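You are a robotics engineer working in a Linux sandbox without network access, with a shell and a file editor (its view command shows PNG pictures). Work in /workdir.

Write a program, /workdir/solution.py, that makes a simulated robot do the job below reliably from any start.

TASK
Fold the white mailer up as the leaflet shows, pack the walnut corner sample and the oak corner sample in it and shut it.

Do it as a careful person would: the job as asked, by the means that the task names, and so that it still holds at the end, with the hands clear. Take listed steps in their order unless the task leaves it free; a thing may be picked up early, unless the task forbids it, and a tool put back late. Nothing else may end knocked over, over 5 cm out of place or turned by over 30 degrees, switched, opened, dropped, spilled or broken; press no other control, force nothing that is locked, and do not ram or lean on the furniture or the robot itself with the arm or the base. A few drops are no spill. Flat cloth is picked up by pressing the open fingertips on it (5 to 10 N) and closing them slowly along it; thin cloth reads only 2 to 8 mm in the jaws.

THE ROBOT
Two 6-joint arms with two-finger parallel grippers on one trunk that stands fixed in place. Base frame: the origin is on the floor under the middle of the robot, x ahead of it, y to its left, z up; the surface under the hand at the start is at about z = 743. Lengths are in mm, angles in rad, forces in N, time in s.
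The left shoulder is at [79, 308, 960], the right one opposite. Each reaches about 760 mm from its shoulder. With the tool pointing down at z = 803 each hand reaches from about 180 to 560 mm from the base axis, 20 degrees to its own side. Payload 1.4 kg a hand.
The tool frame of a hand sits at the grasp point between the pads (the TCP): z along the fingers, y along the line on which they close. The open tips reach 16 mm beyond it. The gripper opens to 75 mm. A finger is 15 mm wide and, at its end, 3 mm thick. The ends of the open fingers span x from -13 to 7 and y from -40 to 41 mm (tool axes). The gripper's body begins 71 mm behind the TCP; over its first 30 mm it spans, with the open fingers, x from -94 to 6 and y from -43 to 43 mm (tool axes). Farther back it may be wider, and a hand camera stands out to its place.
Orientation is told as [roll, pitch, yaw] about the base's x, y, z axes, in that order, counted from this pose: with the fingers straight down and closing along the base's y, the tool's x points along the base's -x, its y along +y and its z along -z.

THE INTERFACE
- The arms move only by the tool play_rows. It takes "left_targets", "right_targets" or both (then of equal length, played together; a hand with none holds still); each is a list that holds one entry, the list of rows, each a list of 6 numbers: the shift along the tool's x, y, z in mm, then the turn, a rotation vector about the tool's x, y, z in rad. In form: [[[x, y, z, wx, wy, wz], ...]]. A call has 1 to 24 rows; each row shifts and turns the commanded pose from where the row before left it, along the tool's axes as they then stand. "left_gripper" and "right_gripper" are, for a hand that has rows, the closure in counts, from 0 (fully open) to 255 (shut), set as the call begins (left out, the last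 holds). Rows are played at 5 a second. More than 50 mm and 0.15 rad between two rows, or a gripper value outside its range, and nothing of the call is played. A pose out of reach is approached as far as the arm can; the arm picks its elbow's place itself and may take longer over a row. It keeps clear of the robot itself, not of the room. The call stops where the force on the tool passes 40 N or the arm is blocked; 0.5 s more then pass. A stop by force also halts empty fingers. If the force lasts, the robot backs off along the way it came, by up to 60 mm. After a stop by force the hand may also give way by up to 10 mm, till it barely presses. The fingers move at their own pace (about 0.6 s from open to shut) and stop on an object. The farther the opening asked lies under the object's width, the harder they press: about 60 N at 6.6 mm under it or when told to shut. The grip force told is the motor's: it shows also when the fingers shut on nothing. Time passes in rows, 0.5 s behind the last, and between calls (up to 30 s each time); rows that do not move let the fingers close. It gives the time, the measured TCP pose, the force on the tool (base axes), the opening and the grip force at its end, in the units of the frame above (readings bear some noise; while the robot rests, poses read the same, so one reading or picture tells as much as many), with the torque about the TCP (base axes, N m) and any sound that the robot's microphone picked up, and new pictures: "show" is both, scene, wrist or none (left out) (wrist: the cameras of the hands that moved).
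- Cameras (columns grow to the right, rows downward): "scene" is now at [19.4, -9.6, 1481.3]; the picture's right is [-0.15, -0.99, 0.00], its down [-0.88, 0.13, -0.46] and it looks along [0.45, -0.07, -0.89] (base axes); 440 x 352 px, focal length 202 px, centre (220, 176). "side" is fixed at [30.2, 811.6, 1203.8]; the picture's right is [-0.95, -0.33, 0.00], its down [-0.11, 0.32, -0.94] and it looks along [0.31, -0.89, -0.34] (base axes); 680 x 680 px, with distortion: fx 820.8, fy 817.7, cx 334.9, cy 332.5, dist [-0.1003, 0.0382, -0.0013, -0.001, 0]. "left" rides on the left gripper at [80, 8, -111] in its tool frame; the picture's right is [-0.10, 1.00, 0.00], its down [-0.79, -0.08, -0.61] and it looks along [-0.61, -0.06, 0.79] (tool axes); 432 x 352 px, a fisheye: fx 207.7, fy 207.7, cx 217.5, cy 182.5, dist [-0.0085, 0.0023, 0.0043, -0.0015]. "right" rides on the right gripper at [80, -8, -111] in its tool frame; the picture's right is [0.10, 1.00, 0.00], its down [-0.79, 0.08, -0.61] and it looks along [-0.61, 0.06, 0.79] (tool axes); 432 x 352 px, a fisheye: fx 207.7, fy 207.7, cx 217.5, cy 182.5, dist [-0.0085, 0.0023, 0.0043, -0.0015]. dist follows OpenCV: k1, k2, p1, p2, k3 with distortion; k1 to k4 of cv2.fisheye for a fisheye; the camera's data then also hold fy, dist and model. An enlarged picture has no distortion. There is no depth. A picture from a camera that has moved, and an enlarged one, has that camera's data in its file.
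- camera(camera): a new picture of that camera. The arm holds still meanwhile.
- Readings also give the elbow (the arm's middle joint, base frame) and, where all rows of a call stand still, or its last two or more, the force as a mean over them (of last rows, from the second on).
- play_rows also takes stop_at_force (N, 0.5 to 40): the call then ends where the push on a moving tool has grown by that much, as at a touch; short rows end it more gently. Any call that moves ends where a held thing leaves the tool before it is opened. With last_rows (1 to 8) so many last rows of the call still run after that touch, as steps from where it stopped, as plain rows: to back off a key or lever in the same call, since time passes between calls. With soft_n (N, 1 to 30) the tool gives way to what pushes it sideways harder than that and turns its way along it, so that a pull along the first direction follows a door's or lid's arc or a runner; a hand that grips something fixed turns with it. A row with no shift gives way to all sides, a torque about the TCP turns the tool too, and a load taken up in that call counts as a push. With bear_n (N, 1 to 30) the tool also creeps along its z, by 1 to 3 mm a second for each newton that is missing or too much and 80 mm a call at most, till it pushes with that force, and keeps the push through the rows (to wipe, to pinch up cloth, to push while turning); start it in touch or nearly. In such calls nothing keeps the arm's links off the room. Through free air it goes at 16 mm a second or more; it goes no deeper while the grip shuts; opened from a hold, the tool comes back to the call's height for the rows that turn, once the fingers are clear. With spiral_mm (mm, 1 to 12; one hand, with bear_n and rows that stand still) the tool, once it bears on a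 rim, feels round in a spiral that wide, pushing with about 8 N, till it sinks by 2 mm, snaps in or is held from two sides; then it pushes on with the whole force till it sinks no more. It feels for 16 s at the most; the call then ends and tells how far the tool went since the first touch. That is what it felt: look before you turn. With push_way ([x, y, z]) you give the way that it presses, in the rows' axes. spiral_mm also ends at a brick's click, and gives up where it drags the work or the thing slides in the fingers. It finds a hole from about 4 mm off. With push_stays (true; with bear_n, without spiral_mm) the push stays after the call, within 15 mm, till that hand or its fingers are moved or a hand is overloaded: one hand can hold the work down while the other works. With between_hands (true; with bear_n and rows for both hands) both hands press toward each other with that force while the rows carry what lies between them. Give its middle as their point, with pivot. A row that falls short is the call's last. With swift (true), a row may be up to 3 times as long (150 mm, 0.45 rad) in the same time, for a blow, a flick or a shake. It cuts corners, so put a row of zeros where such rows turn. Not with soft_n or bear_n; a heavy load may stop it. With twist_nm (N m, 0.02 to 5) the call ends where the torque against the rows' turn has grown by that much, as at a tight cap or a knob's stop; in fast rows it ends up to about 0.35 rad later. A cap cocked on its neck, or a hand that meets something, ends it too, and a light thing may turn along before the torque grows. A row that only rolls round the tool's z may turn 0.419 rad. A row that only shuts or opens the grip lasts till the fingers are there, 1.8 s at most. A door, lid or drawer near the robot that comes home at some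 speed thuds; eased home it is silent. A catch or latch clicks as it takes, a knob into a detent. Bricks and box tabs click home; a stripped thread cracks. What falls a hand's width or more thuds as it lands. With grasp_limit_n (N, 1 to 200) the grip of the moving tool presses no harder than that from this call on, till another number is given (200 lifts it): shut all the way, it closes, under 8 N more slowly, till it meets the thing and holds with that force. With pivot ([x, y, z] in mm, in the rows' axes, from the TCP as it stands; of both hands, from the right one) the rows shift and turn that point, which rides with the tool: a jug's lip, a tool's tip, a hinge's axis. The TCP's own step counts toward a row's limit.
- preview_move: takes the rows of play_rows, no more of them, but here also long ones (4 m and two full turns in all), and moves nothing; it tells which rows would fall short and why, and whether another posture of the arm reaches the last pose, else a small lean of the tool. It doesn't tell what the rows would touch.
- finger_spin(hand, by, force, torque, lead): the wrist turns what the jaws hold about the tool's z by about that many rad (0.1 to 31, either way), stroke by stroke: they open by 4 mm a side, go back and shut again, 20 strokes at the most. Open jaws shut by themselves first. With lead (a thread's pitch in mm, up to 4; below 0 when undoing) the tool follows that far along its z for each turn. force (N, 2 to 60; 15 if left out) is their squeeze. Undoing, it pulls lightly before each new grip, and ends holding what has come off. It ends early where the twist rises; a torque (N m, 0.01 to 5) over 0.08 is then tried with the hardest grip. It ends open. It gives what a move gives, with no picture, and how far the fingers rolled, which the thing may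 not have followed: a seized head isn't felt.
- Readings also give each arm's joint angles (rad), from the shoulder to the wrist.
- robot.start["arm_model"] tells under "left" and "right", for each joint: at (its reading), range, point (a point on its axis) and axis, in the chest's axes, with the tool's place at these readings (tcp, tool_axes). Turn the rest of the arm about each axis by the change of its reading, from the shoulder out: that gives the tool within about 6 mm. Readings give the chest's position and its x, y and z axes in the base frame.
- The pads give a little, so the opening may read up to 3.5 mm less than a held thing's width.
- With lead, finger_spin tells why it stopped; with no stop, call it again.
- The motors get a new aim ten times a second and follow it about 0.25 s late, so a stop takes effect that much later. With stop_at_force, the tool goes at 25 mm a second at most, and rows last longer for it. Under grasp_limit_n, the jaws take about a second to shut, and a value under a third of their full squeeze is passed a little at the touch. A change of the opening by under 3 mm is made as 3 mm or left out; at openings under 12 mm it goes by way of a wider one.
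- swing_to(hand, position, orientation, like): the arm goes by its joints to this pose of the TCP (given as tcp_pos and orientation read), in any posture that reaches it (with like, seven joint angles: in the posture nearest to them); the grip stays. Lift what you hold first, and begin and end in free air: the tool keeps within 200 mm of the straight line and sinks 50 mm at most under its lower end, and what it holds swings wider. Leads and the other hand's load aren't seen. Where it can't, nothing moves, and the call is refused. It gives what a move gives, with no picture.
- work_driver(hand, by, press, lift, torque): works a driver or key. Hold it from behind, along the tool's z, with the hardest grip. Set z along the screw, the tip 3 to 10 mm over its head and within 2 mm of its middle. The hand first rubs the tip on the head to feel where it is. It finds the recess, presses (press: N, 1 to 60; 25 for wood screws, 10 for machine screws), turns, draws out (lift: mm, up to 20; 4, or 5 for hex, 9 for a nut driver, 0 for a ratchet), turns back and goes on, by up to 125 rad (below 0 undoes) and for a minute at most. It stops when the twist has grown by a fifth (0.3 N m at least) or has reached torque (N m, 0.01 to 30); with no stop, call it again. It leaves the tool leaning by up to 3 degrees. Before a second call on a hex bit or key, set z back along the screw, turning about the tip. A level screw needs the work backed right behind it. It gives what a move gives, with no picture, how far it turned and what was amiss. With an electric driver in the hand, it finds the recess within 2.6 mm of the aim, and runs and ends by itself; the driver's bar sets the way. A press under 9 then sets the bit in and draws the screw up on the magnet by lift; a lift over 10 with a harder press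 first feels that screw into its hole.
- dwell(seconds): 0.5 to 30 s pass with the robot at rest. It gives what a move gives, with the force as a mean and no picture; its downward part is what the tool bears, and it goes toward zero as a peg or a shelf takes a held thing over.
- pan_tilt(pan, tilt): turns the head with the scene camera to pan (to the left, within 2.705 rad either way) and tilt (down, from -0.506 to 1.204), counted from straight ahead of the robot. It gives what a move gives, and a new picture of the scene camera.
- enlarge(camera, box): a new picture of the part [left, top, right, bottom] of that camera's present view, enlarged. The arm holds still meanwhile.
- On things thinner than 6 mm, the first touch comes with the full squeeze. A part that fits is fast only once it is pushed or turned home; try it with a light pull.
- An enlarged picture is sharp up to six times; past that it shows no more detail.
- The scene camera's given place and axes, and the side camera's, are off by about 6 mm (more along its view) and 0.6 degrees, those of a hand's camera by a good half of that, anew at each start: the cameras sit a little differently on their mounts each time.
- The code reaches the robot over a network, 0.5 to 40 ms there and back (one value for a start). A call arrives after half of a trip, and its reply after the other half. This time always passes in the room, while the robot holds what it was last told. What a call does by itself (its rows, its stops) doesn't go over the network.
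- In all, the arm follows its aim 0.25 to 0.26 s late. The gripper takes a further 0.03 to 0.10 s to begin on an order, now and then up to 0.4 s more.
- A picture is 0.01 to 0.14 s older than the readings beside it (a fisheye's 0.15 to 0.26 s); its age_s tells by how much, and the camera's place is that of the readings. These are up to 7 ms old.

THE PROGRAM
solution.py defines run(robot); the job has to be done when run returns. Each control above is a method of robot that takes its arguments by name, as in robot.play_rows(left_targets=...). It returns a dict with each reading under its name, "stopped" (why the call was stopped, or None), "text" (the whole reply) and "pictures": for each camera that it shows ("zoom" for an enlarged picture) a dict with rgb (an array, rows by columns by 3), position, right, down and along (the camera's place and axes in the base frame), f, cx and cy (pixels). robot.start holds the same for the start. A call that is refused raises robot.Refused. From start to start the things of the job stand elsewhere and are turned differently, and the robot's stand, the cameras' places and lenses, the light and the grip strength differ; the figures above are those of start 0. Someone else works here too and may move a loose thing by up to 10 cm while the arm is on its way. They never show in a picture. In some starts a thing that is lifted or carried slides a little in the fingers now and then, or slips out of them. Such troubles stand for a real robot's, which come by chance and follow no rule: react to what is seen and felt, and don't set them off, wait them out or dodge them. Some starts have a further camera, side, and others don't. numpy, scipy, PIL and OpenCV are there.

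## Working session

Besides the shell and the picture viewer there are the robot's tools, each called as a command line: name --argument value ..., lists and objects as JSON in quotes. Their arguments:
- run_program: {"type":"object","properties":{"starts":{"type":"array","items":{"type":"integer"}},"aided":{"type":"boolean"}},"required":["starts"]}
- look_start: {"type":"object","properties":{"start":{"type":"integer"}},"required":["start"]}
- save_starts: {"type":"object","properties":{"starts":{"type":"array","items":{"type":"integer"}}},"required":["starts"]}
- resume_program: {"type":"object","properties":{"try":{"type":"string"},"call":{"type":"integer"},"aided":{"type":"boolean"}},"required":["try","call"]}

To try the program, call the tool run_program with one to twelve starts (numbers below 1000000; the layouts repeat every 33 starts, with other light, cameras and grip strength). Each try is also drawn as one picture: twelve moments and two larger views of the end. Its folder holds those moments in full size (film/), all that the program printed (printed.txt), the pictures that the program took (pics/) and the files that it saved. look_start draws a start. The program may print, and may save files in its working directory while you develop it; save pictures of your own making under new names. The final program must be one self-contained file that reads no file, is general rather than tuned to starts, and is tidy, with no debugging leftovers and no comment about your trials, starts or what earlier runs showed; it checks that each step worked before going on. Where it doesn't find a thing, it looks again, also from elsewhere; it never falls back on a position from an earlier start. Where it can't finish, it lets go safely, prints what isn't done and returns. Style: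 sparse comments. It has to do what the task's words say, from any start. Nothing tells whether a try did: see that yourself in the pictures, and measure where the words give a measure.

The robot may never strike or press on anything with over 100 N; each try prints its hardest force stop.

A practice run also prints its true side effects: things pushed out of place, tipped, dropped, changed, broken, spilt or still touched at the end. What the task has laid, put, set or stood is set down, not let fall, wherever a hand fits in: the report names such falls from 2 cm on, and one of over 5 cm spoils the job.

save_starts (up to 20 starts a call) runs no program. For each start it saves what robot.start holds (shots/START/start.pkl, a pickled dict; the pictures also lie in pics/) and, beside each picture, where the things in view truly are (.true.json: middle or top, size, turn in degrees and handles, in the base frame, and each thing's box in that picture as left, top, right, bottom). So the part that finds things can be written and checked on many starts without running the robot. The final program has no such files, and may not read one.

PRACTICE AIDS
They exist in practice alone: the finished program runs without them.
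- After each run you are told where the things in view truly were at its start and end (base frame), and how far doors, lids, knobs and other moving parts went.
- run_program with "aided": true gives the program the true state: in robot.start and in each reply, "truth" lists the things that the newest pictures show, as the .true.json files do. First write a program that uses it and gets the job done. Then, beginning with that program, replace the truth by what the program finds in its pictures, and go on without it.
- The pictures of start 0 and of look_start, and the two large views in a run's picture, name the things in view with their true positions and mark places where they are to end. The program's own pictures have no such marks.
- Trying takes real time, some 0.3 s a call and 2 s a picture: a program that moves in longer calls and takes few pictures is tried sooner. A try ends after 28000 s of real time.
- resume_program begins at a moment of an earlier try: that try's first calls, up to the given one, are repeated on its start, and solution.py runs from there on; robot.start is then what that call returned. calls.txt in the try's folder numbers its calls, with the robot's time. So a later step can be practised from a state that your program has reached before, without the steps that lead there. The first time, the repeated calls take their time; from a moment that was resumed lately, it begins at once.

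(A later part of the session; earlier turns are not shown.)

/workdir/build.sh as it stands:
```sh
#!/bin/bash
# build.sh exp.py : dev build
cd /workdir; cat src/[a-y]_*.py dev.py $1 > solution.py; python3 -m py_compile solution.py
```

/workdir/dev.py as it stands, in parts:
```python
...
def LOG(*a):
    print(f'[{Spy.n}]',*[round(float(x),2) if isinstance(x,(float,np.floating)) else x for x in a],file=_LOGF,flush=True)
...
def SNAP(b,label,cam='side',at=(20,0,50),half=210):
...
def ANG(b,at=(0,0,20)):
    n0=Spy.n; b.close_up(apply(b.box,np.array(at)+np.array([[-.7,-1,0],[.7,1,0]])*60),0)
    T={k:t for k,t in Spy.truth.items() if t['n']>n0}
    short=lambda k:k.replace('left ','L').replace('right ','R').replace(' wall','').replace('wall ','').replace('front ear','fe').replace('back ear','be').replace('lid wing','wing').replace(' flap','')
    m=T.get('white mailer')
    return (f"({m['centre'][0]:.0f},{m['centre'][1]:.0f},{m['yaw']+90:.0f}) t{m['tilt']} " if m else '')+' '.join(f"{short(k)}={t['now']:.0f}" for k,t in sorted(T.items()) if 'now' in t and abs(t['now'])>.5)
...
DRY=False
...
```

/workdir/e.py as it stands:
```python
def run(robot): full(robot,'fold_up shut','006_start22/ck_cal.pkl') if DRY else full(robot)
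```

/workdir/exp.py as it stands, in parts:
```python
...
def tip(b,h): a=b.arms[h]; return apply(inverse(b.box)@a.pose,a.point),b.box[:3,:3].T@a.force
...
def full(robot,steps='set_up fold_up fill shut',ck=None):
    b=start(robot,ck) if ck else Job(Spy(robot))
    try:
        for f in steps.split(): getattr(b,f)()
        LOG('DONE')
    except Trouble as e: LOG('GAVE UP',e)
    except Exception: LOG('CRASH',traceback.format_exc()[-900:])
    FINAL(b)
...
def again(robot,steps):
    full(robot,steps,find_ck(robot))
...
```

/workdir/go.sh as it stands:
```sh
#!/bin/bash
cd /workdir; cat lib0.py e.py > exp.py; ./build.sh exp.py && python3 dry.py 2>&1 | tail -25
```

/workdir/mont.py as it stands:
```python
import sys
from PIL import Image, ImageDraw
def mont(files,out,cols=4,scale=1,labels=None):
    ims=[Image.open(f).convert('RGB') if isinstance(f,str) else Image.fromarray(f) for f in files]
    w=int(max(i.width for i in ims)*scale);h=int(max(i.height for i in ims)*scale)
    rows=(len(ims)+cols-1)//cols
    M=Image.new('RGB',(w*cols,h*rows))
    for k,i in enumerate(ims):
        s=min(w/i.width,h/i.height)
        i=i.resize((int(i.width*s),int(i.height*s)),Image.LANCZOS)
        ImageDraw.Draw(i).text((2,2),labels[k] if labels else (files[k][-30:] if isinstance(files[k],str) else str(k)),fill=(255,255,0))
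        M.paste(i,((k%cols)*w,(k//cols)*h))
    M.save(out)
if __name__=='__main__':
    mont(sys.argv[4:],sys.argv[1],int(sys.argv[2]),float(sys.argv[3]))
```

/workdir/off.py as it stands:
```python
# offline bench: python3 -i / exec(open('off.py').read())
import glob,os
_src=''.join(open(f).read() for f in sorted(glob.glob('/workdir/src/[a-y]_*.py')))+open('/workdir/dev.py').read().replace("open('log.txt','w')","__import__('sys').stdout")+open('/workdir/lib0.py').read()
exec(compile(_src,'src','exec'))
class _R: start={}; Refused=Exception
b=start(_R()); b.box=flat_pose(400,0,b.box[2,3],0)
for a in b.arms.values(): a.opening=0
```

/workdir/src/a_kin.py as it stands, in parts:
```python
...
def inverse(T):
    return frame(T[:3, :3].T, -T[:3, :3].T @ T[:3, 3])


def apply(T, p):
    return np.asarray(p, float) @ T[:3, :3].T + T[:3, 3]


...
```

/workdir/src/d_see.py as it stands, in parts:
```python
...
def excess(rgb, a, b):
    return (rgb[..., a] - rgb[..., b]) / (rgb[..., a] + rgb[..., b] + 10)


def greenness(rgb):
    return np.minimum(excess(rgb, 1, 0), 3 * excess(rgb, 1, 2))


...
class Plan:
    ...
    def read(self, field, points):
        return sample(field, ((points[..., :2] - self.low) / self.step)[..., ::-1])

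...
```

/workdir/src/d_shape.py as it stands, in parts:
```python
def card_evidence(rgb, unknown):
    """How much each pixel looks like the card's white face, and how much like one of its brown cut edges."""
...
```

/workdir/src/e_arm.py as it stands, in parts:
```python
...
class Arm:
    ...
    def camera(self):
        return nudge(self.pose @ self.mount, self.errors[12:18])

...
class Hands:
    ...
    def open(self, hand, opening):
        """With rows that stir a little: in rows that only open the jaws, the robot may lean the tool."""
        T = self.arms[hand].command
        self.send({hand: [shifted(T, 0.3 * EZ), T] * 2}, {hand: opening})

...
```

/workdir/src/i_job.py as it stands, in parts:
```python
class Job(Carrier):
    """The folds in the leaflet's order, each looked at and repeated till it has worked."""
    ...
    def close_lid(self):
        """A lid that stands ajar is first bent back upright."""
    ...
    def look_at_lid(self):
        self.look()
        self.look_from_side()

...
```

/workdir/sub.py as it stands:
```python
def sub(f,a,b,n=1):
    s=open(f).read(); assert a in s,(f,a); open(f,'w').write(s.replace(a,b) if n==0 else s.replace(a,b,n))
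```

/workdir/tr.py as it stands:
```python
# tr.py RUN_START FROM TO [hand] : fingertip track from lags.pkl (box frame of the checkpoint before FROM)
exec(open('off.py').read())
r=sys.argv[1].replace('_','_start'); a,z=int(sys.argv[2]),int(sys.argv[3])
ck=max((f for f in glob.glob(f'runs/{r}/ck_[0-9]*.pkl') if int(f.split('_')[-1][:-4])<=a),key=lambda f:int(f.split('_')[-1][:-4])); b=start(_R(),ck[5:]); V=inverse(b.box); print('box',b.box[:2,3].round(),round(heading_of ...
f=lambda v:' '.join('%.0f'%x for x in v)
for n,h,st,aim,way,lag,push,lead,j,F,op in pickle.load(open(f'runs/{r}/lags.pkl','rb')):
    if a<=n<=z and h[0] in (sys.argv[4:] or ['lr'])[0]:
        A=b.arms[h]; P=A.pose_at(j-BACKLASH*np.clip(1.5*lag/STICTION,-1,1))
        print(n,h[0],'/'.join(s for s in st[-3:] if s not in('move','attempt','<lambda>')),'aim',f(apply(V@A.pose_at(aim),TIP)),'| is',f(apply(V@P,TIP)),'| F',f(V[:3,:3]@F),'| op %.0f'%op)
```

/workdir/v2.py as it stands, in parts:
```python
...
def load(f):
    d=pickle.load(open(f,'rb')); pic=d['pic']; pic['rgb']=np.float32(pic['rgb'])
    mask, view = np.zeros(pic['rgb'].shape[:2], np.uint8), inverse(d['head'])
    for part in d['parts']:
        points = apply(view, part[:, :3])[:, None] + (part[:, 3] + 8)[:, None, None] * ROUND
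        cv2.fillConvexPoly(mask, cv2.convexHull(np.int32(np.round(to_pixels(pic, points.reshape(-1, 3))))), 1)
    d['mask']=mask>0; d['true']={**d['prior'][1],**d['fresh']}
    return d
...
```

View /tmp/m.png

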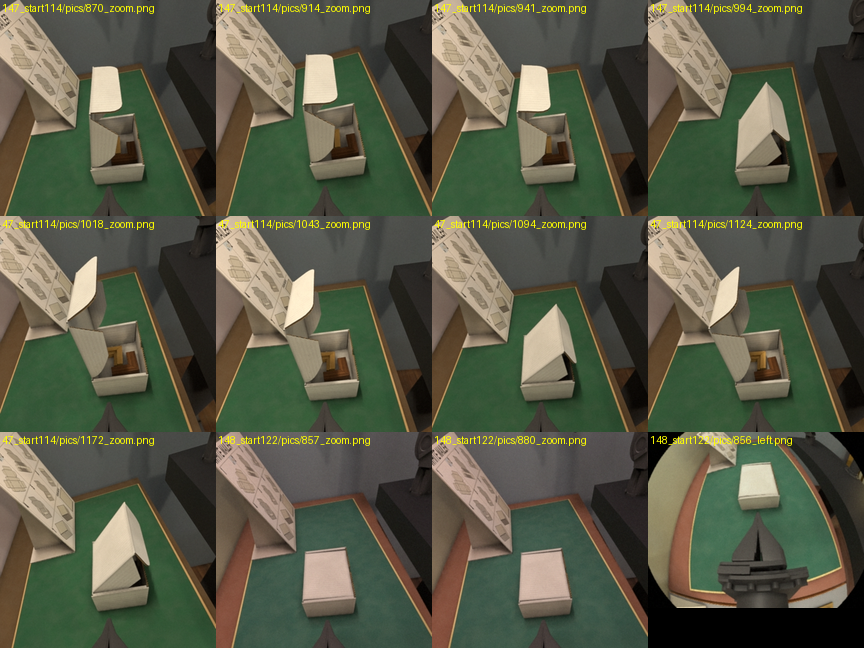

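```bash
cd /workdir && sed -n 1,60p src/d_see.py; cat > t5.py <<'E'
exec(open('off.py').read())
from PIL import Image
ims=[]
for f in sys.argv[1:]:
    d=pickle.load(open(f,'rb')); rgb=np.float32(d['pic']['rgb'])
    face,line=card_evidence(rgb,d['unknown'])
    g=greenness(cv2.GaussianBlur(rgb,(0,0),.8))
    print(f,np.percentile(g[~d['unknown']],[5,25,50,75,95])*100, rgb[~d['unknown']].mean(0))
    ims.append(np.hstack([d['pic']['rgb'],np.uint8(np.dstack([face*127+128]*3)),np.uint8(np.dstack([np.clip(g*1000,0,255)]*3))]))
Image.fromarray(np.vstack(ims)).save('/tmp/m.png')
E
python3 t5.py runs/148_start122/fit_0774.pkl runs/148_start114/fit_0846.pkl; python3 - <<'E'
import pickle
print(pickle.load(open('/workdir/runs/148_start122/ck_774.pkl','rb'))[1]['whites'])
E
```

```text
WHITE = 200.
SAMPLE_BLOCKS = np.array([list(itertools.product((-40, x), (-40, y), (0, z)))
                          for x, y, z in ((40, -25, 20), (-25, 40, 20), (40, -15, 12), (-15, 40, 12))], float)
SAMPLE_OUTLINE = np.array([(x, y, 0.) for x, y in ((-40, -40), (40, -40), (40, -15), (-15, -15), (-15, 40), (-40, 40))])
ON_EDGE = frame(turn(EX * np.pi / 2), (11, 9, 40))


def white_of(rgb):
    rgb = cv2.GaussianBlur(rgb, (0, 0), 1.5)
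    low = rgb.min(-1)
    return np.median(rgb[low >= np.percentile(low, 94)], 0)


def excess(rgb, a, b):
    return (rgb[..., a] - rgb[..., b]) / (rgb[..., a] + rgb[..., b] + 10)


def greenness(rgb):
    return np.minimum(excess(rgb, 1, 0), 3 * excess(rgb, 1, 2))


def woodness(rgb):
    red = excess(rgb, 0, 1)
    return np.minimum(excess(rgb, 0, 2) + np.maximum(0, red - 0.04), 0.1 + 2 * red)


def in_picture(pic, uv, margin=3):
    h, w = pic['rgb'].shape[:2]
    ok = (uv[..., 0] > margin) & (uv[..., 0] < w - 1 - margin) & (uv[..., 1] > margin) & (uv[..., 1] < h - 1 - margin)
    if pic.get('model') == 'fisheye':
        ok &= np.hypot(uv[..., 0] - w / 2, uv[..., 1] - h / 2) < 0.5 * w - margin
    return ok


class Plan:
    """A grid on the level; rows follow x and columns y."""

    def __init__(self, middle=(550, 0), half=(550, 950), step=5.):
        self.low, self.step = vec(*middle[:2]) - half, step
        self.shape = tuple(int(2 * h / step) for h in half)
        self.places = self.low + step * np.stack(np.indices(self.shape), -1)

    def laid(self, image, pic, camera, z):
        """An image that belongs to a picture, laid onto the level plane at z."""
        uv = to_pixels(pic, apply(inverse(camera), np.dstack([self.places, np.full(self.shape, z)])))
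        return sample(image.astype(np.float32), uv) * in_picture(pic, uv, 0)

    def filled(self, outlines):
        mask = np.zeros(self.shape, np.uint8)
        for outline in outlines:
            corners = np.round(16 * (outline[:, :2] - self.low) / self.step)
            cv2.fillPoly(mask, [corners[:, ::-1].astype(np.int32)], 1, shift=4)
        return mask

    def distance(self, mask):
        """From the mask's border; below 0 within it."""
        out, within = (cv2.distanceTransform(np.uint8(m), cv2.DIST_L2, 5) for m in (mask == 0, mask != 0))
        return np.clip(out - within, -400, 400) * self.step

    def read(self, field, points):
runs/148_start122/fit_0774.pkl [-8.2  4.   6.   7.3  9.2] [ 82.4 100.5  98.5]
runs/148_start114/fit_0846.pkl [-3.5 17.9 20.9 22.6 24.2] [64.9 83.3 66.1]
{'scene': array([232., 207., 190.]), 'left': array([196., 190., 165.]), 'right': array([203., 186., 168.])}
```

View /tmp/m.png

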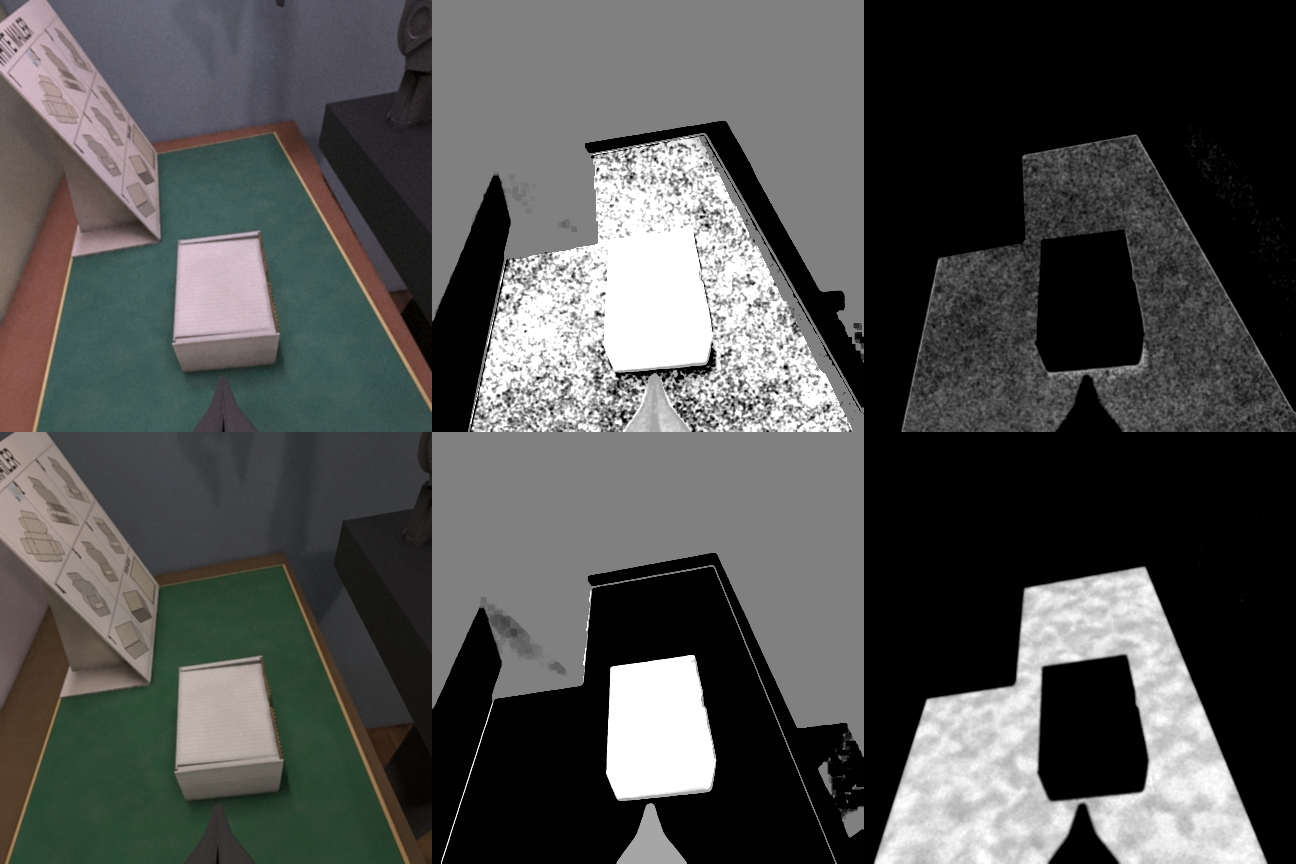

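```bash
cd /workdir && cat > t6.py <<'E'
exec(open('off.py').read())
for r in sorted(glob.glob('runs/1[34][468]_start*')):
    out={'h':[],'s':[]}
    for f in sorted(glob.glob(r+'/fit_*.pkl'))[::-1]:
        d=pickle.load(open(f,'rb')); side=d['camera'][2,3]<1200
        if not side and len(out['h'])>60: continue
        rgb=cv2.GaussianBlur(np.float32(d['pic']['rgb']),(0,0),1.5)[::3,::3]; k=~d['unknown'][::3,::3]
        mat=k&(excess(rgb,1,0)>.11); 
        if mat.sum()<50: continue
        low=rgb.min(-1); card=k&(low>=np.percentile(low[k],96)); w=np.median(rgb[card],0)
        out['s' if side else 'h'].append((np.median(excess(rgb,1,0)[mat]),3*np.median(excess(rgb,1,2)[mat]),excess(w,1,0),3*excess(w,1,2)))
    print(r[5:],*[f"{k}: min {np.round(100*np.min(v,0))} max {np.round(100*np.max(v,0))}" for k,v in out.items() if v])
E
python3 t6.py
```

```text
134_start0 h: min [23. 22. -0.  0.] max [24. 25.  0.  5.] s: min [21. 19. -3. -2.] max [21. 19. -3. -2.]
134_start1 h: min [27. 32. -1. -3.] max [28. 35.  1.  2.] s: min [ 27.  22.   0. -12.] max [ 27.  22.   0. -12.]
134_start19 h: min [20. 21. -1. -2.] max [20. 24.  0.  2.] s: min [21. 17.  1. -5.] max [21. 17.  1. -5.]
134_start2 h: min [19. 35. -1. -0.] max [19. 37.  0.  5.] s: min [ 16.  15.  -3. -20.] max [ 16.  15.  -3. -20.]
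134_start21 h: min [ 29.  24.  -0. -10.] max [30. 27.  1. -2.] s: min [29. 34.  1.  6.] max [29. 34.  1.  6.]
134_start23 h: min [18. 17. -1. -1.] max [19. 18.  0.  3.] s: min [20. 20.  2.  3.] max [20. 20.  2.  3.]
134_start27 h: min [17. 16. -1. -2.] max [18. 17. -1.  1.]
134_start3 h: min [18. 26.  0. -2.] max [19. 27.  1. 12.] s: min [19. 35.  0. 18.] max [19. 35.  0. 18.]
136_start19
138_start10 h: min [20. 39. -1.  2.] max [21. 41. -0.  6.] s: min [18. 28. -4. -8.] max [18. 28. -4. -8.]
138_start15 h: min [27. 39. -1.  0.] max [28. 43.  0.  3.]
138_start27 h: min [18. 16. -1. -3.] max [18. 17. -0.  1.] s: min [13. 12. -6. -7.] max [13. 12. -6. -7.]
138_start4 h: min [21. 32. -1.  0.] max [22. 34.  0.  9.] s: min [19. 34. -2.  7.] max [19. 34. -2.  7.]
138_start5 h: min [17. 25. -5.  0.] max [17. 26. -2.  5.] s: min [ 20.  15.  -1. -10.] max [ 20.  15.  -1. -10.]
138_start6 h: min [21. 33. -0.  0.] max [21. 35. 20. 31.]
138_start7 h: min [20. 19. -0. -1.] max [21. 21.  0.  5.] s: min [20. 11.  0. -7.] max [20. 12.  0. -1.]
138_start8 h: min [19. 36. -2. -1.] max [19. 38. -0.  2.] s: min [23. 33.  4. -2.] max [23. 33.  4. -2.]
144_start15
146_start45 h: min [19. 28. -0.  2.] max [20. 29.  1. 10.] s: min [18. 22. -1. -2.] max [18. 22. -1. -2.]
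146_start46 h: min [25. 33. -0. -4.] max [25. 36.  1.  1.] s: min [ 23.  18.  -2. -18.] max [ 23.  18.  -2. -18.]
146_start50 h: min [23. 35. -1.  1.] max [24. 37.  0.  6.] s: min [24. 37.  2.  7.] max [24. 37.  2.  7.]
146_start53 h: min [22. 23.  0.  0.] max [22. 24.  1.  6.] s: min [20. 22. -3.  1.] max [20. 22. -3.  1.]
146_start55 h: min [22. 36. -1.  0.] max [23. 38.  0.  5.] s: min [21. 31. -2. -1.] max [21. 31. -2. -1.]
146_start57 h: min [19. 24.  1. -4.] max [20. 27.  1. -1.] s: min [20. 42.  1. 15.] max [20. 42.  1. 15.]
146_start59 h: min [23. 22. -1.  1.] max [24. 24. -0.  5.] s: min [22. 20. -2. -3.] max [22. 20. -2. -3.]
146_start61 h: min [18. 34. -2. 11.] max [19. 35. -1. 14.] s: min [17. 27. -4.  4.] max [17. 27. -4.  4.]
146_start62 h: min [19. 40. -1. -2.] max [19. 42.  2.  3.] s: min [17. 32. -3. -9.] max [17. 32. -3. -9.]
146_start63 h: min [20. 24. -2.  8.] max [21. 25. -2. 10.] s: min [22. 29. -1. 13.] max [22. 29. -1. 13.]
146_start64 h: min [19. 34. -1. -0.] max [20. 36.  0.  3.] s: min [18. 29. -1. -6.] max [18. 29. -1. -6.]
146_start65 h: min [20. 26. -1.  0.] max [20. 28.  0.  4.] s: min [25. 25.  5. -0.] max [25. 25.  5. -0.]
148_start114 h: min [24. 46. -2. -4.] max [24. 49. -1. 11.] s: min [22. 47. -3.  5.] max [22. 47. -3. 12.]
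148_start122 h: min [21. 15. -1. -1.] max [22. 17. -0.  3.] s: min [17.  6. -5. -8.] max [17.  7. -5. -8.]
```

```bash
cd /workdir && awk '/def pinch_tuck/{f=1} f' src/g_fold.py; awk '/def hold_wall/{f=1} /def spread_ears|def back_lid/{f=0} f' src/g_fold.py | head -30; sed -n 1,110p src/g_fold.py
```

```text
    def pinch_tuck(self, hand):
        lid, tuck = self.angles['lid'], self.angles['tuck']
        self.pinch(hand, self.tuck_pose(hand, lid, tuck), np.interp(tuck, (0, 70), (50, 26)), 200)

    def lead_tuck(self, hand, lid, tuck, push=NO_PUSH):
        steps = np.linspace((self.angles['lid'], self.angles['tuck']), (lid, tuck), 10)[1:]
        pushes = np.linspace(self.arms[hand].push, self.way(push), 10)[1:]
        self.move({hand: [self.tuck_pose(hand, *angles) for angles in steps]}, 80, {hand: pushes})
        self.angles.update(lid=lid, tuck=tuck)
        SEE(self, hand, 'twist', (50, 0, 130))

    def fold_tuck(self, hand):
        """Turns the pinched tuck flap till it slopes down, and lets its crease slacken."""
        self.lead_tuck(hand, 2, 109, (1.5, 0, -2))
        self.robot.dwell(seconds=15)
        self.lead_tuck(hand, 7, 102, (1, 0, -6))

    def lid_jaws(self, hand, lid, tuck, on_tuck, gap=0.):
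        """The jaws astride the edge where lid and tuck flap meet: pose and opening."""
        s, angles = SIDE[hand], {'lid': lid, 'tuck': tuck}
        on_lid, lean = np.interp(lid, (0, 60), (max(10, tuck - 102), 36)), np.interp(lid, (0, 50), (62, 40))
        tips = (self.spot('lid', (TUCK_X - on_lid, 20 * s, -HALF - gap), angles),
                self.spot('tuck', (TUCK_X + on_tuck, 20 * s, -HALF), angles))
        between = tips[0] - tips[1]
        R = turn(-EY * np.arctan2(between[2], between[0])) @ tool_axes(-87 * s, lean, 95 * s)
        self.arms[hand].point = vec(5, 0, 16)
        return self.at(np.mean(tips, 0), R, self.arms[hand].point), np.linalg.norm(between)

    def straddle_lid(self, hand):
        T, opening = self.lid_jaws(hand, self.angles['lid'], self.angles['tuck'], 42, 8)
        self.reach(hand, shifted(T, 25 * EZ), 0, opening, 2.5)
        self.move({hand: T}, 20, {hand: -5 * EZ})
        SEE(self, hand, 'on', (50, 0, 130))

    def free_tuck(self, hand):
        free = shifted(self.arms[hand].goal, -7 * panel_frames(self.box, self.angles)['tuck'][:3, 2])
        self.move({hand: free}, 20, {hand: NO_PUSH}, {hand: 19})
        self.move({hand: backed(free, 60)}, 80)
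        self.stand_by(hand)

    def lid_lag(self, hand):
        """By how many degrees about the lid's crease the hand trails its aim."""
        arm, hinge = self.arms[hand], self.spot('back', (LID_X, 0, 0))
        aim, now = (apply(inverse(self.box) @ T, arm.point) - hinge for T in (arm.goal, arm.pose))
        return deg(np.arctan2(-aim[0], aim[2]) - np.arctan2(-now[0], now[2]))

    def swing_lid(self, hand, lid, push, tuck=123):
        T, opening = self.lid_jaws(hand, lid, tuck, 37)
        self.move({hand: T}, 40, {hand: -push * EZ}, {hand: opening})
        LOG('lid', lid, self.lid_lag(hand), self.arms[hand].squeeze)
        SEE(self, hand, f'{lid:.0f}', (0, 0, 100))

    def lower_lid(self, hand):
        """The jaws keep the tuck flap bent till its edge is behind the front wall. False if it catches or slips out."""
        begin, tuck = self.angles['lid'], 123
        self.swing_lid(hand, begin, 5.5)
        if self.lid_lag(hand) < -9:
            # A slack lid runs ahead, which shifts the mailer and calls for a tighter hold.
            self.angles.update(lid=begin - self.lid_lag(hand), tuck=115)
            self.look()
            tuck = 130
        for lid in (*np.linspace(begin, 60, 5)[1:], 70):
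            self.swing_lid(hand, lid, np.interp(lid, (0, 60), (6, 2)), tuck)
            if self.lid_lag(hand) > 25 or 28 < lid < 55 and self.arms[hand].squeeze < 1 and not DRY:
                return False
        for push in (4, 6, 8):
            if self.lid_lag(hand) > 2:
                self.swing_lid(hand, 70, push, tuck)
        return self.lid_lag(hand) < 15

    def shut_lid(self, hand):
        if self.lower_lid(hand):
            for lid, tuck, along in ((74, 116, 30), (77, 100, 24), (80, 75, 20), (84, 40, 18), (90, 10, 16)):
                T, opening = self.lid_jaws(hand, lid, tuck, along)
                self.move({hand: T}, 30, {hand: -4 * EZ}, {hand: opening})
                SEE(self, hand, lid, (0, 0, 60))
            self.move({}, pushes={hand: -9 * EZ})
            SEE(self, hand, 'home', (0, 0, 60))
            self.angles.update(lid=90, tuck=90)
        else:
            self.swing_lid(hand, 25, 1)
            self.angles.update(lid=25, tuck=70)
        self.move({hand: shifted(self.arms[hand].goal, 25 * EZ)}, 30, {hand: NO_PUSH}, {hand: 75})
        self.lift_off(hand, (0, 0, 45))


    def hold_wall(self, hand, x, lean, force):
        s = SIDE[hand]
        self.press(hand, (x, 101 * s, 65), tool_axes(90 * s, lean, 90 * s), 80, force)
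        if self.miss(hand) > 14:
            raise Trouble('the fingers slid off the side wall')

    def lift_off(self, hand, by=(0, 0, 60)):
        self.move({}, pushes={hand: NO_PUSH})
        self.move({hand: shifted(self.arms[hand].goal, self.way(by))}, 100)

    def stand_by(self, hand):
        s = SIDE[hand]
        self.travel(hand, self.at((-30, 230 * s, 130), tool_axes(-90 * s, 22, 90 * s)), self.table + 95)

    def pry(self, hand, panel, edge, flip, side, angle, inward=3.):
        """One finger stands behind the crease; the other takes the flat panel by its edge and tips it up."""
        arm, out = self.arms[hand], outward(panel)
        R = across(out, 3, side, flip)
        pad, edge = outer_pad(R, out, 75), vec(*edge, -2 * HALF)
        arm.point = pad * (1, 0, 1)
        self.reach(hand, self.at(edge + 4 * out + 10 * EZ, R, pad), 60, 75, 1.5)
        self.move({hand: self.at(edge + 4 * out, R, pad)}, 20)
        self.move({}, pushes={hand: -8 * EZ})
        self.move({hand: self.at(edge + 2 * out, R, pad)}, 20, {hand: self.way(-8 * EZ - 2 * out)}, {hand: 67})
        toe, heel = (pad * (1, s * arm.opening / 75, 1) for s in (1, -1))
        for shove in (5, 8):
            LOG('toe', (self.where(hand, toe) - edge) @ out)
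            if (self.where(hand, toe) - edge) @ out > 2:
                self.move({}, pushes={hand: self.way(-7 * EZ - shove * out)})
        arm.point = heel * (1, 0.75, 1)
# Rolling a side: angles of its two creases, the fingers' places on the inner and outer wall, push inward and down.
# The upper crease is folded first and fully, else the tabs would hang over their slots.
ROLL = ((3, 18, 13, 36, 3, 1), (20, 25, 12, 33, 6.5, 3), (45, 28, 11, 29, 7, 8), (75, 28, 10, 25, 5, 14),
        (100, 28, 10, 23, 3, 21), (100, 36, 20, 25, 2, 8), (100, 42, 32, 26, 2, 6), (100, 48, 40, 22, 2, 5),
        (92, 58, 50, 14, 1, 3))


def crease_moment(width, angle):
    return width * (0.6 + 0.003 * angle)


def outward(panel):
    return np.cross(EZ, PANELS[panel][2])


def across(out, lean, side, flip):
    """Jaws that close along `out`; the wrist leans by `lean` toward `out` and by `side` toward the camera."""
    heading = deg(np.arctan2(out[1], out[0])) + 90 * flip
    return turn(np.cross(EZ, out) * rad(lean)) @ tool_axes(heading, side, heading + 180)


def backed(T, by):
    return T @ frame(None, (0, 0, -by))


def outer_pad(R, out, opening):
    """The lowest corner of the pad that lies toward `out`, in the tool's axes."""
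    return vec(np.clip(-40 * R[2, 0], -6, 6), opening / 2 * np.sign(R[:, 1] @ out), 16)


class Folder(Bench):
    """The single folds. Places and directions are in the axes of the mailer's base."""

    def spot(self, panel, point, angles=None):
        return apply(panel_frames(np.eye(4), {**self.angles, **(angles or {})})[panel], point)

    def at(self, place, R, point=TIP):
        return self.box @ frame(R, vec(*place) - R @ point)

    def way(self, direction):
        return np.asarray(direction, float) @ self.box[:3, :3].T

    def where(self, hand, point=TIP):
        return apply(inverse(self.box) @ self.arms[hand].pose, point)

    def reach(self, hand, T, over, opening, within=None):
        self.travel(hand, T, self.table + over - 16, opening, check=self.check_place)
        if within:
            self.settle(hand, within=within)

    def stroke(self, hand, pose, force, steps, speed=50., **options):
        self.move({hand: [pose(t) for t in steps]}, speed, {hand: self.way([force(t) for t in steps])}, **options)

    def press(self, hand, place, R, over, force=20.):
        self.arms[hand].point = TIP
        T = self.at((*place, 0)[:3], R)
        if not self.arms[hand].push.any() or span(T, self.arms[hand].goal) > 10:
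            self.reach(hand, shifted(T, 14 * EZ), over, 0, 2)
            self.move({hand: shifted(T, EZ)}, 20)
        self.move({}, pushes={hand: -force * EZ})

    def hold_base(self, hand, force=20.):
        s = SIDE[hand]
        self.press(hand, (-8, 52 * s), tool_axes(-90 * s, 24, 112 * s), 120, force)

    def hold_wall(self, hand, x, lean, force):
        s = SIDE[hand]
        self.press(hand, (x, 101 * s, 65), tool_axes(90 * s, lean, 90 * s), 80, force)
        if self.miss(hand) > 14:
            raise Trouble('the fingers slid off the side wall')

    def lift_off(self, hand, by=(0, 0, 60)):
        self.move({}, pushes={hand: NO_PUSH})
        self.move({hand: shifted(self.arms[hand].goal, self.way(by))}, 100)

    def stand_by(self, hand):
        s = SIDE[hand]
        self.travel(hand, self.at((-30, 230 * s, 130), tool_axes(-90 * s, 22, 90 * s)), self.table + 95)

    def pry(self, hand, panel, edge, flip, side, angle, inward=3.):
        """One finger stands behind the crease; the other takes the flat panel by its edge and tips it up."""
        arm, out = self.arms[hand], outward(panel)
        R = across(out, 3, side, flip)
        pad, edge = outer_pad(R, out, 75), vec(*edge, -2 * HALF)
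        arm.point = pad * (1, 0, 1)
        self.reach(hand, self.at(edge + 4 * out + 10 * EZ, R, pad), 60, 75, 1.5)
        self.move({hand: self.at(edge + 4 * out, R, pad)}, 20)
        self.move({}, pushes={hand: -8 * EZ})
        self.move({hand: self.at(edge + 2 * out, R, pad)}, 20, {hand: self.way(-8 * EZ - 2 * out)}, {hand: 67})
        toe, heel = (pad * (1, s * arm.opening / 75, 1) for s in (1, -1))
        for shove in (5, 8):
            LOG('toe', (self.where(hand, toe) - edge) @ out)
            if (self.where(hand, toe) - edge) @ out > 2:
                self.move({}, pushes={hand: self.way(-7 * EZ - shove * out)})
        arm.point = heel * (1, 0.75, 1)
        self.move({}, pushes={hand: self.way(-19 * EZ - inward * out)})
        self.grip(hand, 35, 8)
        LOG('pry', self.where(hand, toe) - edge, arm.opening, arm.squeeze)
        if arm.opening < 50:
            return
        arm.point, pivot = heel, np.maximum(self.where(hand, heel), (-np.inf, -np.inf, -3))
        self.move({hand: [self.at(pivot, across(out, -t, side, flip), heel) for t in (0, angle / 2, angle)]}, 35)
        LOG('tilted', arm.opening)

    def end_pry(self, hand, panel):
        self.open(hand, 75)
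        T = shifted(self.arms[hand].goal, self.way(25 * EZ + 4 * outward(panel)))
        self.move({hand: [T, shifted(T, 25 * EZ)]}, 60, {hand: [NO_PUSH] * 2})

    def pry_side(self, hand):
```

```bash
cd /workdir && ls runs/147_start114/pics | grep png | sort -n | awk -F_ '$1>=680' | tr '\n' ' '
```

```text
685_zoom.png 686_scene.png 687_zoom.png 688_zoom.png 690_zoom.png 697_left.png 705_zoom.png 726_zoom.png 727_scene.png 728_zoom.png 729_zoom.png 731_zoom.png 737_left.png 741_zoom.png 742_scene.png 743_zoom.png 744_zoom.png 746_zoom.png 750_left.png 754_zoom.png 755_scene.png 756_zoom.png 757_zoom.png 759_zoom.png 763_left.png 767_zoom.png 768_scene.png 769_zoom.png 770_zoom.png 772_zoom.png 776_left.png 780_zoom.png 781_scene.png 782_zoom.png 783_zoom.png 785_zoom.png 789_left.png 793_zoom.png 794_scene.png 795_zoom.png 796_zoom.png 798_zoom.png 802_left.png 806_zoom.png 807_scene.png 808_zoom.png 809_zoom.png 811_zoom.png 815_left.png 819_zoom.png 820_scene.png 821_zoom.png 822_zoom.png 824_zoom.png 830_zoom.png 844_zoom.png 867_zoom.png 869_left.png 870_zoom.png 872_zoom.png 877_zoom.png 889_zoom.png 900_zoom.png 911_zoom.png 913_left.png 914_zoom.png 923_zoom.png 938_zoom.png 940_left.png 941_zoom.png 943_zoom.png 948_zoom.png 959_zoom.png 970_zoom.png 971_zoom.png 972_zoom.png 989_zoom.png 990_zoom.png 991_zoom.png 993_left.png 994_zoom.png 996_zoom.png 1001_zoom.png 1015_zoom.png 1017_left.png 1018_zoom.png 1025_zoom.png 1040_zoom.png 1042_left.png 1043_zoom.png 1045_zoom.png 1051_zoom.png 1063_zoom.png 1074_zoom.png 1091_zoom.png 1093_left.png 1094_zoom.png 1097_zoom.png 1102_zoom.png 1121_zoom.png 1123_left.png 1124_zoom.png 1126_zoom.png 1130_zoom.png 1141_zoom.png 1152_zoom.png 1169_zoom.png 1171_left.png 1172_zoom.png 
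```

```bash
cd /workdir && F=""; for n in 685 726 741 754 819 830 844 867 877 889 900 911 923 938 948 959 970 971 972 989 1063 1074 1141 1152; do F="$F runs/147_start114/pics/${n}_zoom.png"; done; python3 mont.py /tmp/m.png 5 0.6 $F runs/147_start114/pics/737_left.png
```

```text
(no output)
```

View /tmp/m.png

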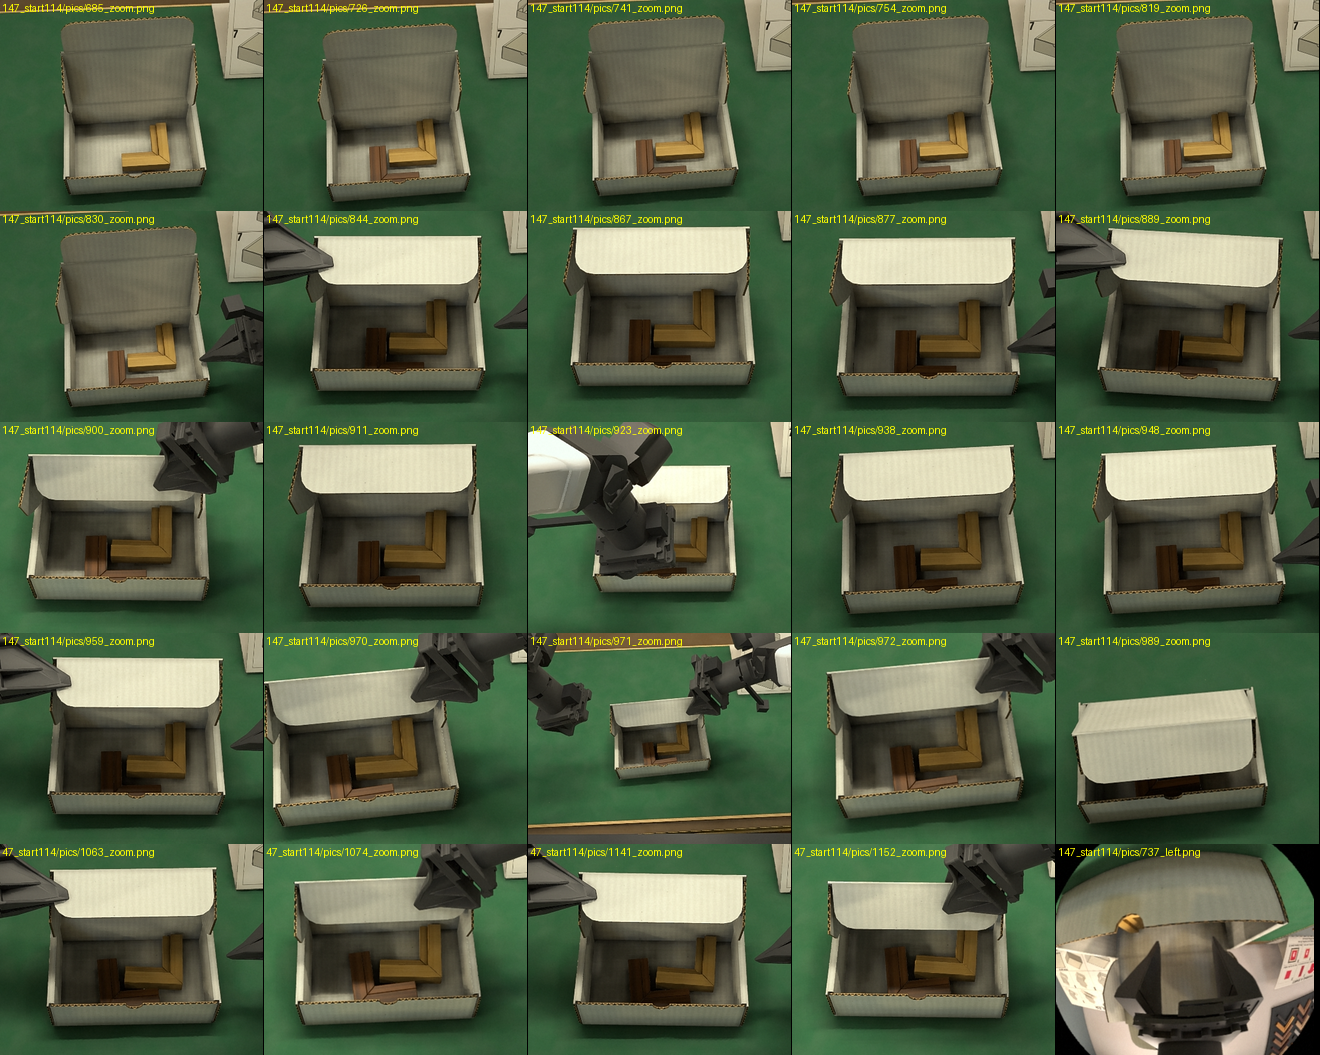

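```bash
cd /workdir && cat e_wing.py; ls runs/148_start114/pics | head -8; python3 tr.py 148_114 704 729 r; python3 - <<'E'
from sub import sub
sub('src/d_see.py',"    return np.minimum(excess(rgb, 1, 0), 3 * excess(rgb, 1, 2))","    over_red = excess(rgb, 1, 0)\n    return np.minimum(over_red, 3 * excess(rgb, 1, 2) + over_red / 2)")
E
grep -n "greenness\|woodness" src/*.py; grep "cal \|blank" runs/148_start114/log.txt | cut -c1-330
```

```text
def run(robot):
    if DRY: return full(robot,'fold_up shut','006_start22/ck_cal.pkl')
    def f(b): b.fold_wings(83)
    Job.f=f
    again(robot,'f')
000_left.json
000_left.png
000_right.json
000_right.png
000_scene.json
000_scene.png
000_side.json
000_side.png
box [406.   8.] 4
706 r reach/travel aim 30 -17 207 | is 29 -19 208 | F -7 -2 -2 | op 0
707 r reach/travel/open aim 30 -17 207 | is 30 -17 210 | F -6 -2 -1 | op 52
708 r straddle_lid/reach/settle aim 30 -17 207 | is 30 -17 210 | F -5 -1 -1 | op 52
709 r tuck_in/straddle_lid aim 30 -17 182 | is 20 -19 178 | F 4 -4 10 | op 52
713 r lower_lid/swing_lid aim 33 -17 171 | is 18 -10 173 | F 6 2 4 | op 34
714 r lower_lid/swing_lid aim 12 -17 160 | is 1 -11 164 | F 6 3 3 | op 34
715 r lower_lid/swing_lid aim -6 -17 144 | is -17 -12 150 | F 5 3 3 | op 34
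716 r lower_lid/swing_lid aim -20 -16 125 | is -36 -11 129 | F 3 2 3 | op 34
717 r lower_lid/swing_lid aim -30 -16 105 | is -53 -12 87 | F -1 -0 5 | op 38
718 r lower_lid/swing_lid aim -36 -16 87 | is -54 -15 68 | F -2 -0 4 | op 38
719 r tuck_in/shut_lid aim -40 -16 83 | is -50 -16 76 | F -1 2 -3 | op 38
720 r tuck_in/shut_lid aim -44 -16 81 | is -51 -21 70 | F -4 -2 3 | op 42
721 r tuck_in/shut_lid aim -48 -16 78 | is -54 -23 68 | F -4 -2 2 | op 48
722 r tuck_in/shut_lid aim -52 -16 75 | is -55 -22 69 | F -5 -2 3 | op 52
723 r tuck_in/shut_lid aim -52 -16 67 | is -55 -21 69 | F -6 -5 8 | op 52
724 r tuck_in/shut_lid aim -52 -16 67 | is -56 -21 68 | F -7 -4 14 | op 52
725 r tuck_in/shut_lid aim -52 -16 92 | is -53 -15 103 | F -1 1 -2 | op 75
726 r shut_lid/lift_off aim -52 -16 92 | is -53 -14 103 | F -0 1 -3 | op 75
727 r shut_lid/lift_off aim -52 -16 137 | is -50 -14 149 | F 0 0 -3 | op 75
729 r rest/travel aim -180 -426 225 | is -180 -433 219 | F -3 3 -4 | op 75
src/d_see.py:18:def greenness(rgb):
src/d_see.py:23:def woodness(rgb):
src/d_see.py:80:    plan, green = Plan(), greenness(pic['rgb']) > 0.09
src/d_see.py:88:    wood = np.clip((woodness(rgb) - 0.12) / 0.05, -1, 1)
src/d_see.py:89:    return np.where((rgb.max(-1) < 0.3 * WHITE) & (greenness(rgb) < 0.07), np.maximum(wood, -0.2), wood)
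src/d_see.py:139:    green = cv2.GaussianBlur(greenness(pic['rgb']), (0, 0), 0.8)
src/d_shape.py:6:    tint = np.maximum(greenness(rgb) / 0.085, cv2.morphologyEx(woodness(rgb), cv2.MORPH_OPEN, np.ones((5, 5))) / 0.15)
src/f_cell.py:180:        green = plan.laid(greenness(cv2.GaussianBlur(pic['rgb'], (0, 0), 1)), pic, self.head, self.table) > 0.09
src/f_cell.py:192:        rest &= plan.laid(woodness(pic['rgb']), pic, self.head, self.table) < 0.12
[10] blank [360.9  20.  744.3] 2.57 0.9 306
[30] cal left [1.6 1.4 1.9 1.5 1.2 1.8 1.6 1.3 2.1 2.6] [ -4.7  -6.7 -13.2   2.8 -13.6   3.6   2.5   4.4  15.1 140.  -21.2 -25.1   1.2   1.2   5.1   9.    2.3   1.2   4.4   1.    3.5   3.7]
[51] cal right [0.5 0.6 0.6 0.5 1.2 0.7 0.8 1.2 0.9 0.8] [ -3.7  -4.5  -7.8  -1.6 -10.4   1.6   1.1  10.5   6.6 -17.2  13.3  44.6   2.7  -1.2  -0.6  -6.1  -2.3  -2.4  -0.4   0.9  -0.6   3.9]
[108] blank [383.9   2.3 744.4] 4.45 0.9 312
[128] cal left [2.3 2.  1.7 2.6 0.9 3.1 2.1 2.3 2.1 2.9] [ -9.   -7.3 -12.6   3.4 -14.    1.8   1.2   8.   17.7 135.8 -22.  -24.8   0.7   1.6   4.7   8.9   3.    1.9  11.2   1.9   4.3  28.1]
[149] cal right [0.6 0.9 1.1 0.8 1.2 0.5 1.1 0.7 1.  0.9] [ -2.9  -4.1  -8.9  -2.4 -11.7   1.8   1.3   5.2  10.3 -16.5  14.2  46.2   2.6  -1.3   0.3  -4.6  -2.9  -2.9  -0.9   0.6  -0.4   6.7]
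```

```bash
cd /workdir && cat > e_lid.py <<'E'
def run(robot):
    global SEE
    if DRY: return full(robot,'fold_up shut','006_start22/ck_cal.pkl')
    def SEE(b,h,label,at=(0,0,30)):
        LOG(label,tip(b,h)[0],'to',apply(inverse(b.box)@b.arms[h].goal,b.arms[h].point),'op',b.arms[h].opening,' '.join(x for x in ANG(b,(0,0,70)).split() if '=' not in x or x.split('=')[0] in ('lid','tuck','back')))
        if SNAPS: SNAP(b,'0 '+str(label),'side',(10,0,100),140)
    def f(b):
        b.side=SIDE_PIC(b); b.close_lid(); b.look_at_lid()
    Job.f=f
    again(robot,'f')
SNAPS=True
def SIDE_PIC(b):
    return b.robot.camera(camera='side')['pictures']['side'] if SNAPS else None
E
cp e_lid.py e.py; ./go.sh | tail -1
```

```text
dry ok
```

resume_program --try "148_start114" --call 682 --aided true

```text
start 114: the program crashed; ended at 1125 s after 0 calls; force stops 0; side effects: none; picture: runs/149_start114/film.png
truly, at the start (base frame, mm): white mailer middle [369.0, 23.0, 752.0], turned -88.0 degrees; walnut corner sample middle [553.0, 374.0, 760.0], turned -133.0 degrees; white mailer inside top [373.0, 23.0, 753.0], turned -88.0 degrees; oak corner sample middle [460.0, -357.0, 760.0], turned 8.0 degrees; white mailer left front ear middle [267.0, 154.0, 752.0], turned to -0.0 degrees (shut 90.0, open 0.0); white mailer left outer wall middle [363.0, 163.0, 752.0], turned to 0.0 degrees (shut 90.0, open 0.0); white mailer left wall top middle [362.0, 198.0, 752.0], turned to -0.0 degrees (shut 90.0, open 0.0); white mailer left inner wall middle [360.0, 232.0, 752.0], turned to -0.0 degrees (shut 90.0, open 0.0); white mailer front wall middle [271.0, 19.0, 752.0], turned to 0.0 degrees (shut 90.0, open 0.0); white mailer left back ear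 middle [460.0, 162.0, 752.0], turned to 0.0 degrees (shut 90.0, open 0.0); white mailer right front ear middle [278.0, -116.0, 752.0], turned to -0.0 degrees (shut 90.0, open 0.0); white mailer right wall top middle [376.0, -152.0, 752.0], turned to -0.0 degrees (shut 90.0, open 0.0); white mailer right outer wall middle [375.0, -117.0, 752.0], turned to 0.0 degrees (shut 90.0, open 0.0); white mailer right inner wall middle [377.0, -186.0, 752.0], turned to -0.0 degrees (shut 90.0, open 0.0); white mailer back wall middle [467.0, 27.0, 752.0], turned to 0.0 degrees (shut 90.0, open 0.0); white mailer right back ear middle [471.0, -108.0, 752.0], turned to 0.0 degrees (shut 90.0, open 0.0)
truly, at the end (base frame, mm): white mailer middle [406.0, 10.0, 752.0], turned -83.0 degrees; walnut corner sample middle [406.0, 34.0, 763.0], turned -175.0 degrees; white mailer inside top [410.0, 10.0, 753.0], turned -83.0 degrees; oak corner sample middle [409.0, -11.0, 763.0], turned 7.0 degrees; shirt mount middle [381.0, 673.0, 749.0], turned -87.0 degrees; white mailer right front ear middle [383.0, -99.0, 782.0], turned to 89.6 degrees (shut 90.0, open 0.0); white mailer right wall top middle [419.0, -95.0, 815.0], turned to 92.3 degrees (shut 90.0, open 0.0); white mailer right lid wing middle [464.0, -81.0, 882.0], turned to 89.8 degrees (shut 90.0, open 0.0); white mailer left lid wing middle [441.0, 112.0, 882.0], turned to 89.2 degrees (shut 90.0, open 0.0); white mailer right outer wall middle [420.0, -98.0, 784.0], turned to 89.6 degrees (shut 90.0, open 0.0); white mailer left wall top middle [394.0, 114.0, 815.0], turned to 92.2 degrees (shut 90.0, open 0.0); white mailer right inner wall middle [419.0, -91.0, 784.0], turned to 87.1 degrees (shut 90.0, open 0.0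); white mailer left front ear middle [357.0, 110.0, 782.0], turned to 89.6 degrees (shut 90.0, open 0.0); white mailer left outer wall middle [393.0, 118.0, 784.0], turned to 89.6 degrees (shut 90.0, open 0.0); mailer leaflet middle [669.0, -370.0, 883.0], turned -88.0 degrees; white mailer left inner wall middle [394.0, 111.0, 784.0], turned to 87.1 degrees (shut 90.0, open 0.0)
truly, parts that move: white mailer left front ear turns from 90 (shut) to 0 (open) degrees: -0 at the start, -5 to 111.3 on the way, 89.6 at the end; white mailer left outer wall turns from 90 (shut) to 0 (open) degrees: 0 at the start, -0.1 to 90.5 on the way, 89.6 at the end; white mailer left wall top turns from 90 (shut) to 0 (open) degrees: -0 at the start, -0.2 to 98.3 on the way, 92.2 at the end; white mailer left inner wall turns from 90 (shut) to 0 (open) degrees: -0 at the start, -0 to 111.5 on the way, 87.1 at the end; white mailer front wall turns from 90 (shut) to 0 (open) degrees: 0 at the start, 0 to 137.2 on the way, 89.4 at the end; white mailer left back ear turns from 90 (shut) to 0 (open) degrees: 0 at the start, -6.7 to 129.9 on the way, 89.6 at the end; white mailer right front ear turns from 90 (shut) to 0 (open) degrees: -0 at the start, -5 to 163.7 on the way, 89.6 at the end; white mailer right wall top turns from 90 (shut) to 0 (open) degrees: -0 at the start, -9.2 to 99.8 on the way, 92.3 at the end
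Traceback (most recent call last):
  File "solution.py", line 2589, in run
    again(robot,'f')
    ~~~~~^^^^^^^^^^^
  File "solution.py", line 2570, in again
    full(robot,steps,find_ck(robot))
    ~~~~^^^^^^^^^^^^^^^^^^^^^^^^^^^^
  File "solution.py", line 2558, in full
    b=start(robot,ck) if ck else Job(Spy(robot))
                                 ~~~^^^^^^^^^^^^
  File "solution.py", line 980, in __init__
    self.scene = robot.start['pictures']['scene']
                 ~~~~~~~~~~~~~~~~~~~~~~~^^^^^^^^^
KeyError: 'scene'
```

```bash
cd /workdir && sed -n 680,684p runs/148_start114/calls.txt; ls runs/148_start114/ck_68*; sed -i "s/    again(robot,'f')/    full(robot,'f',CK)/" e_lid.py; echo "CK='148_start114/ck_682.pkl'" >> e_lid.py; cp e_lid.py e.py; ./go.sh | tail -1
```

```text
680 1125.2 s camera
681 1125.3 s enlarge
682 1125.3 s enlarge
683 1128.4 s play_rows
684 1128.5 s enlarge
runs/148_start114/ck_682.pkl
runs/148_start114/ck_689.pkl
dry ok
```

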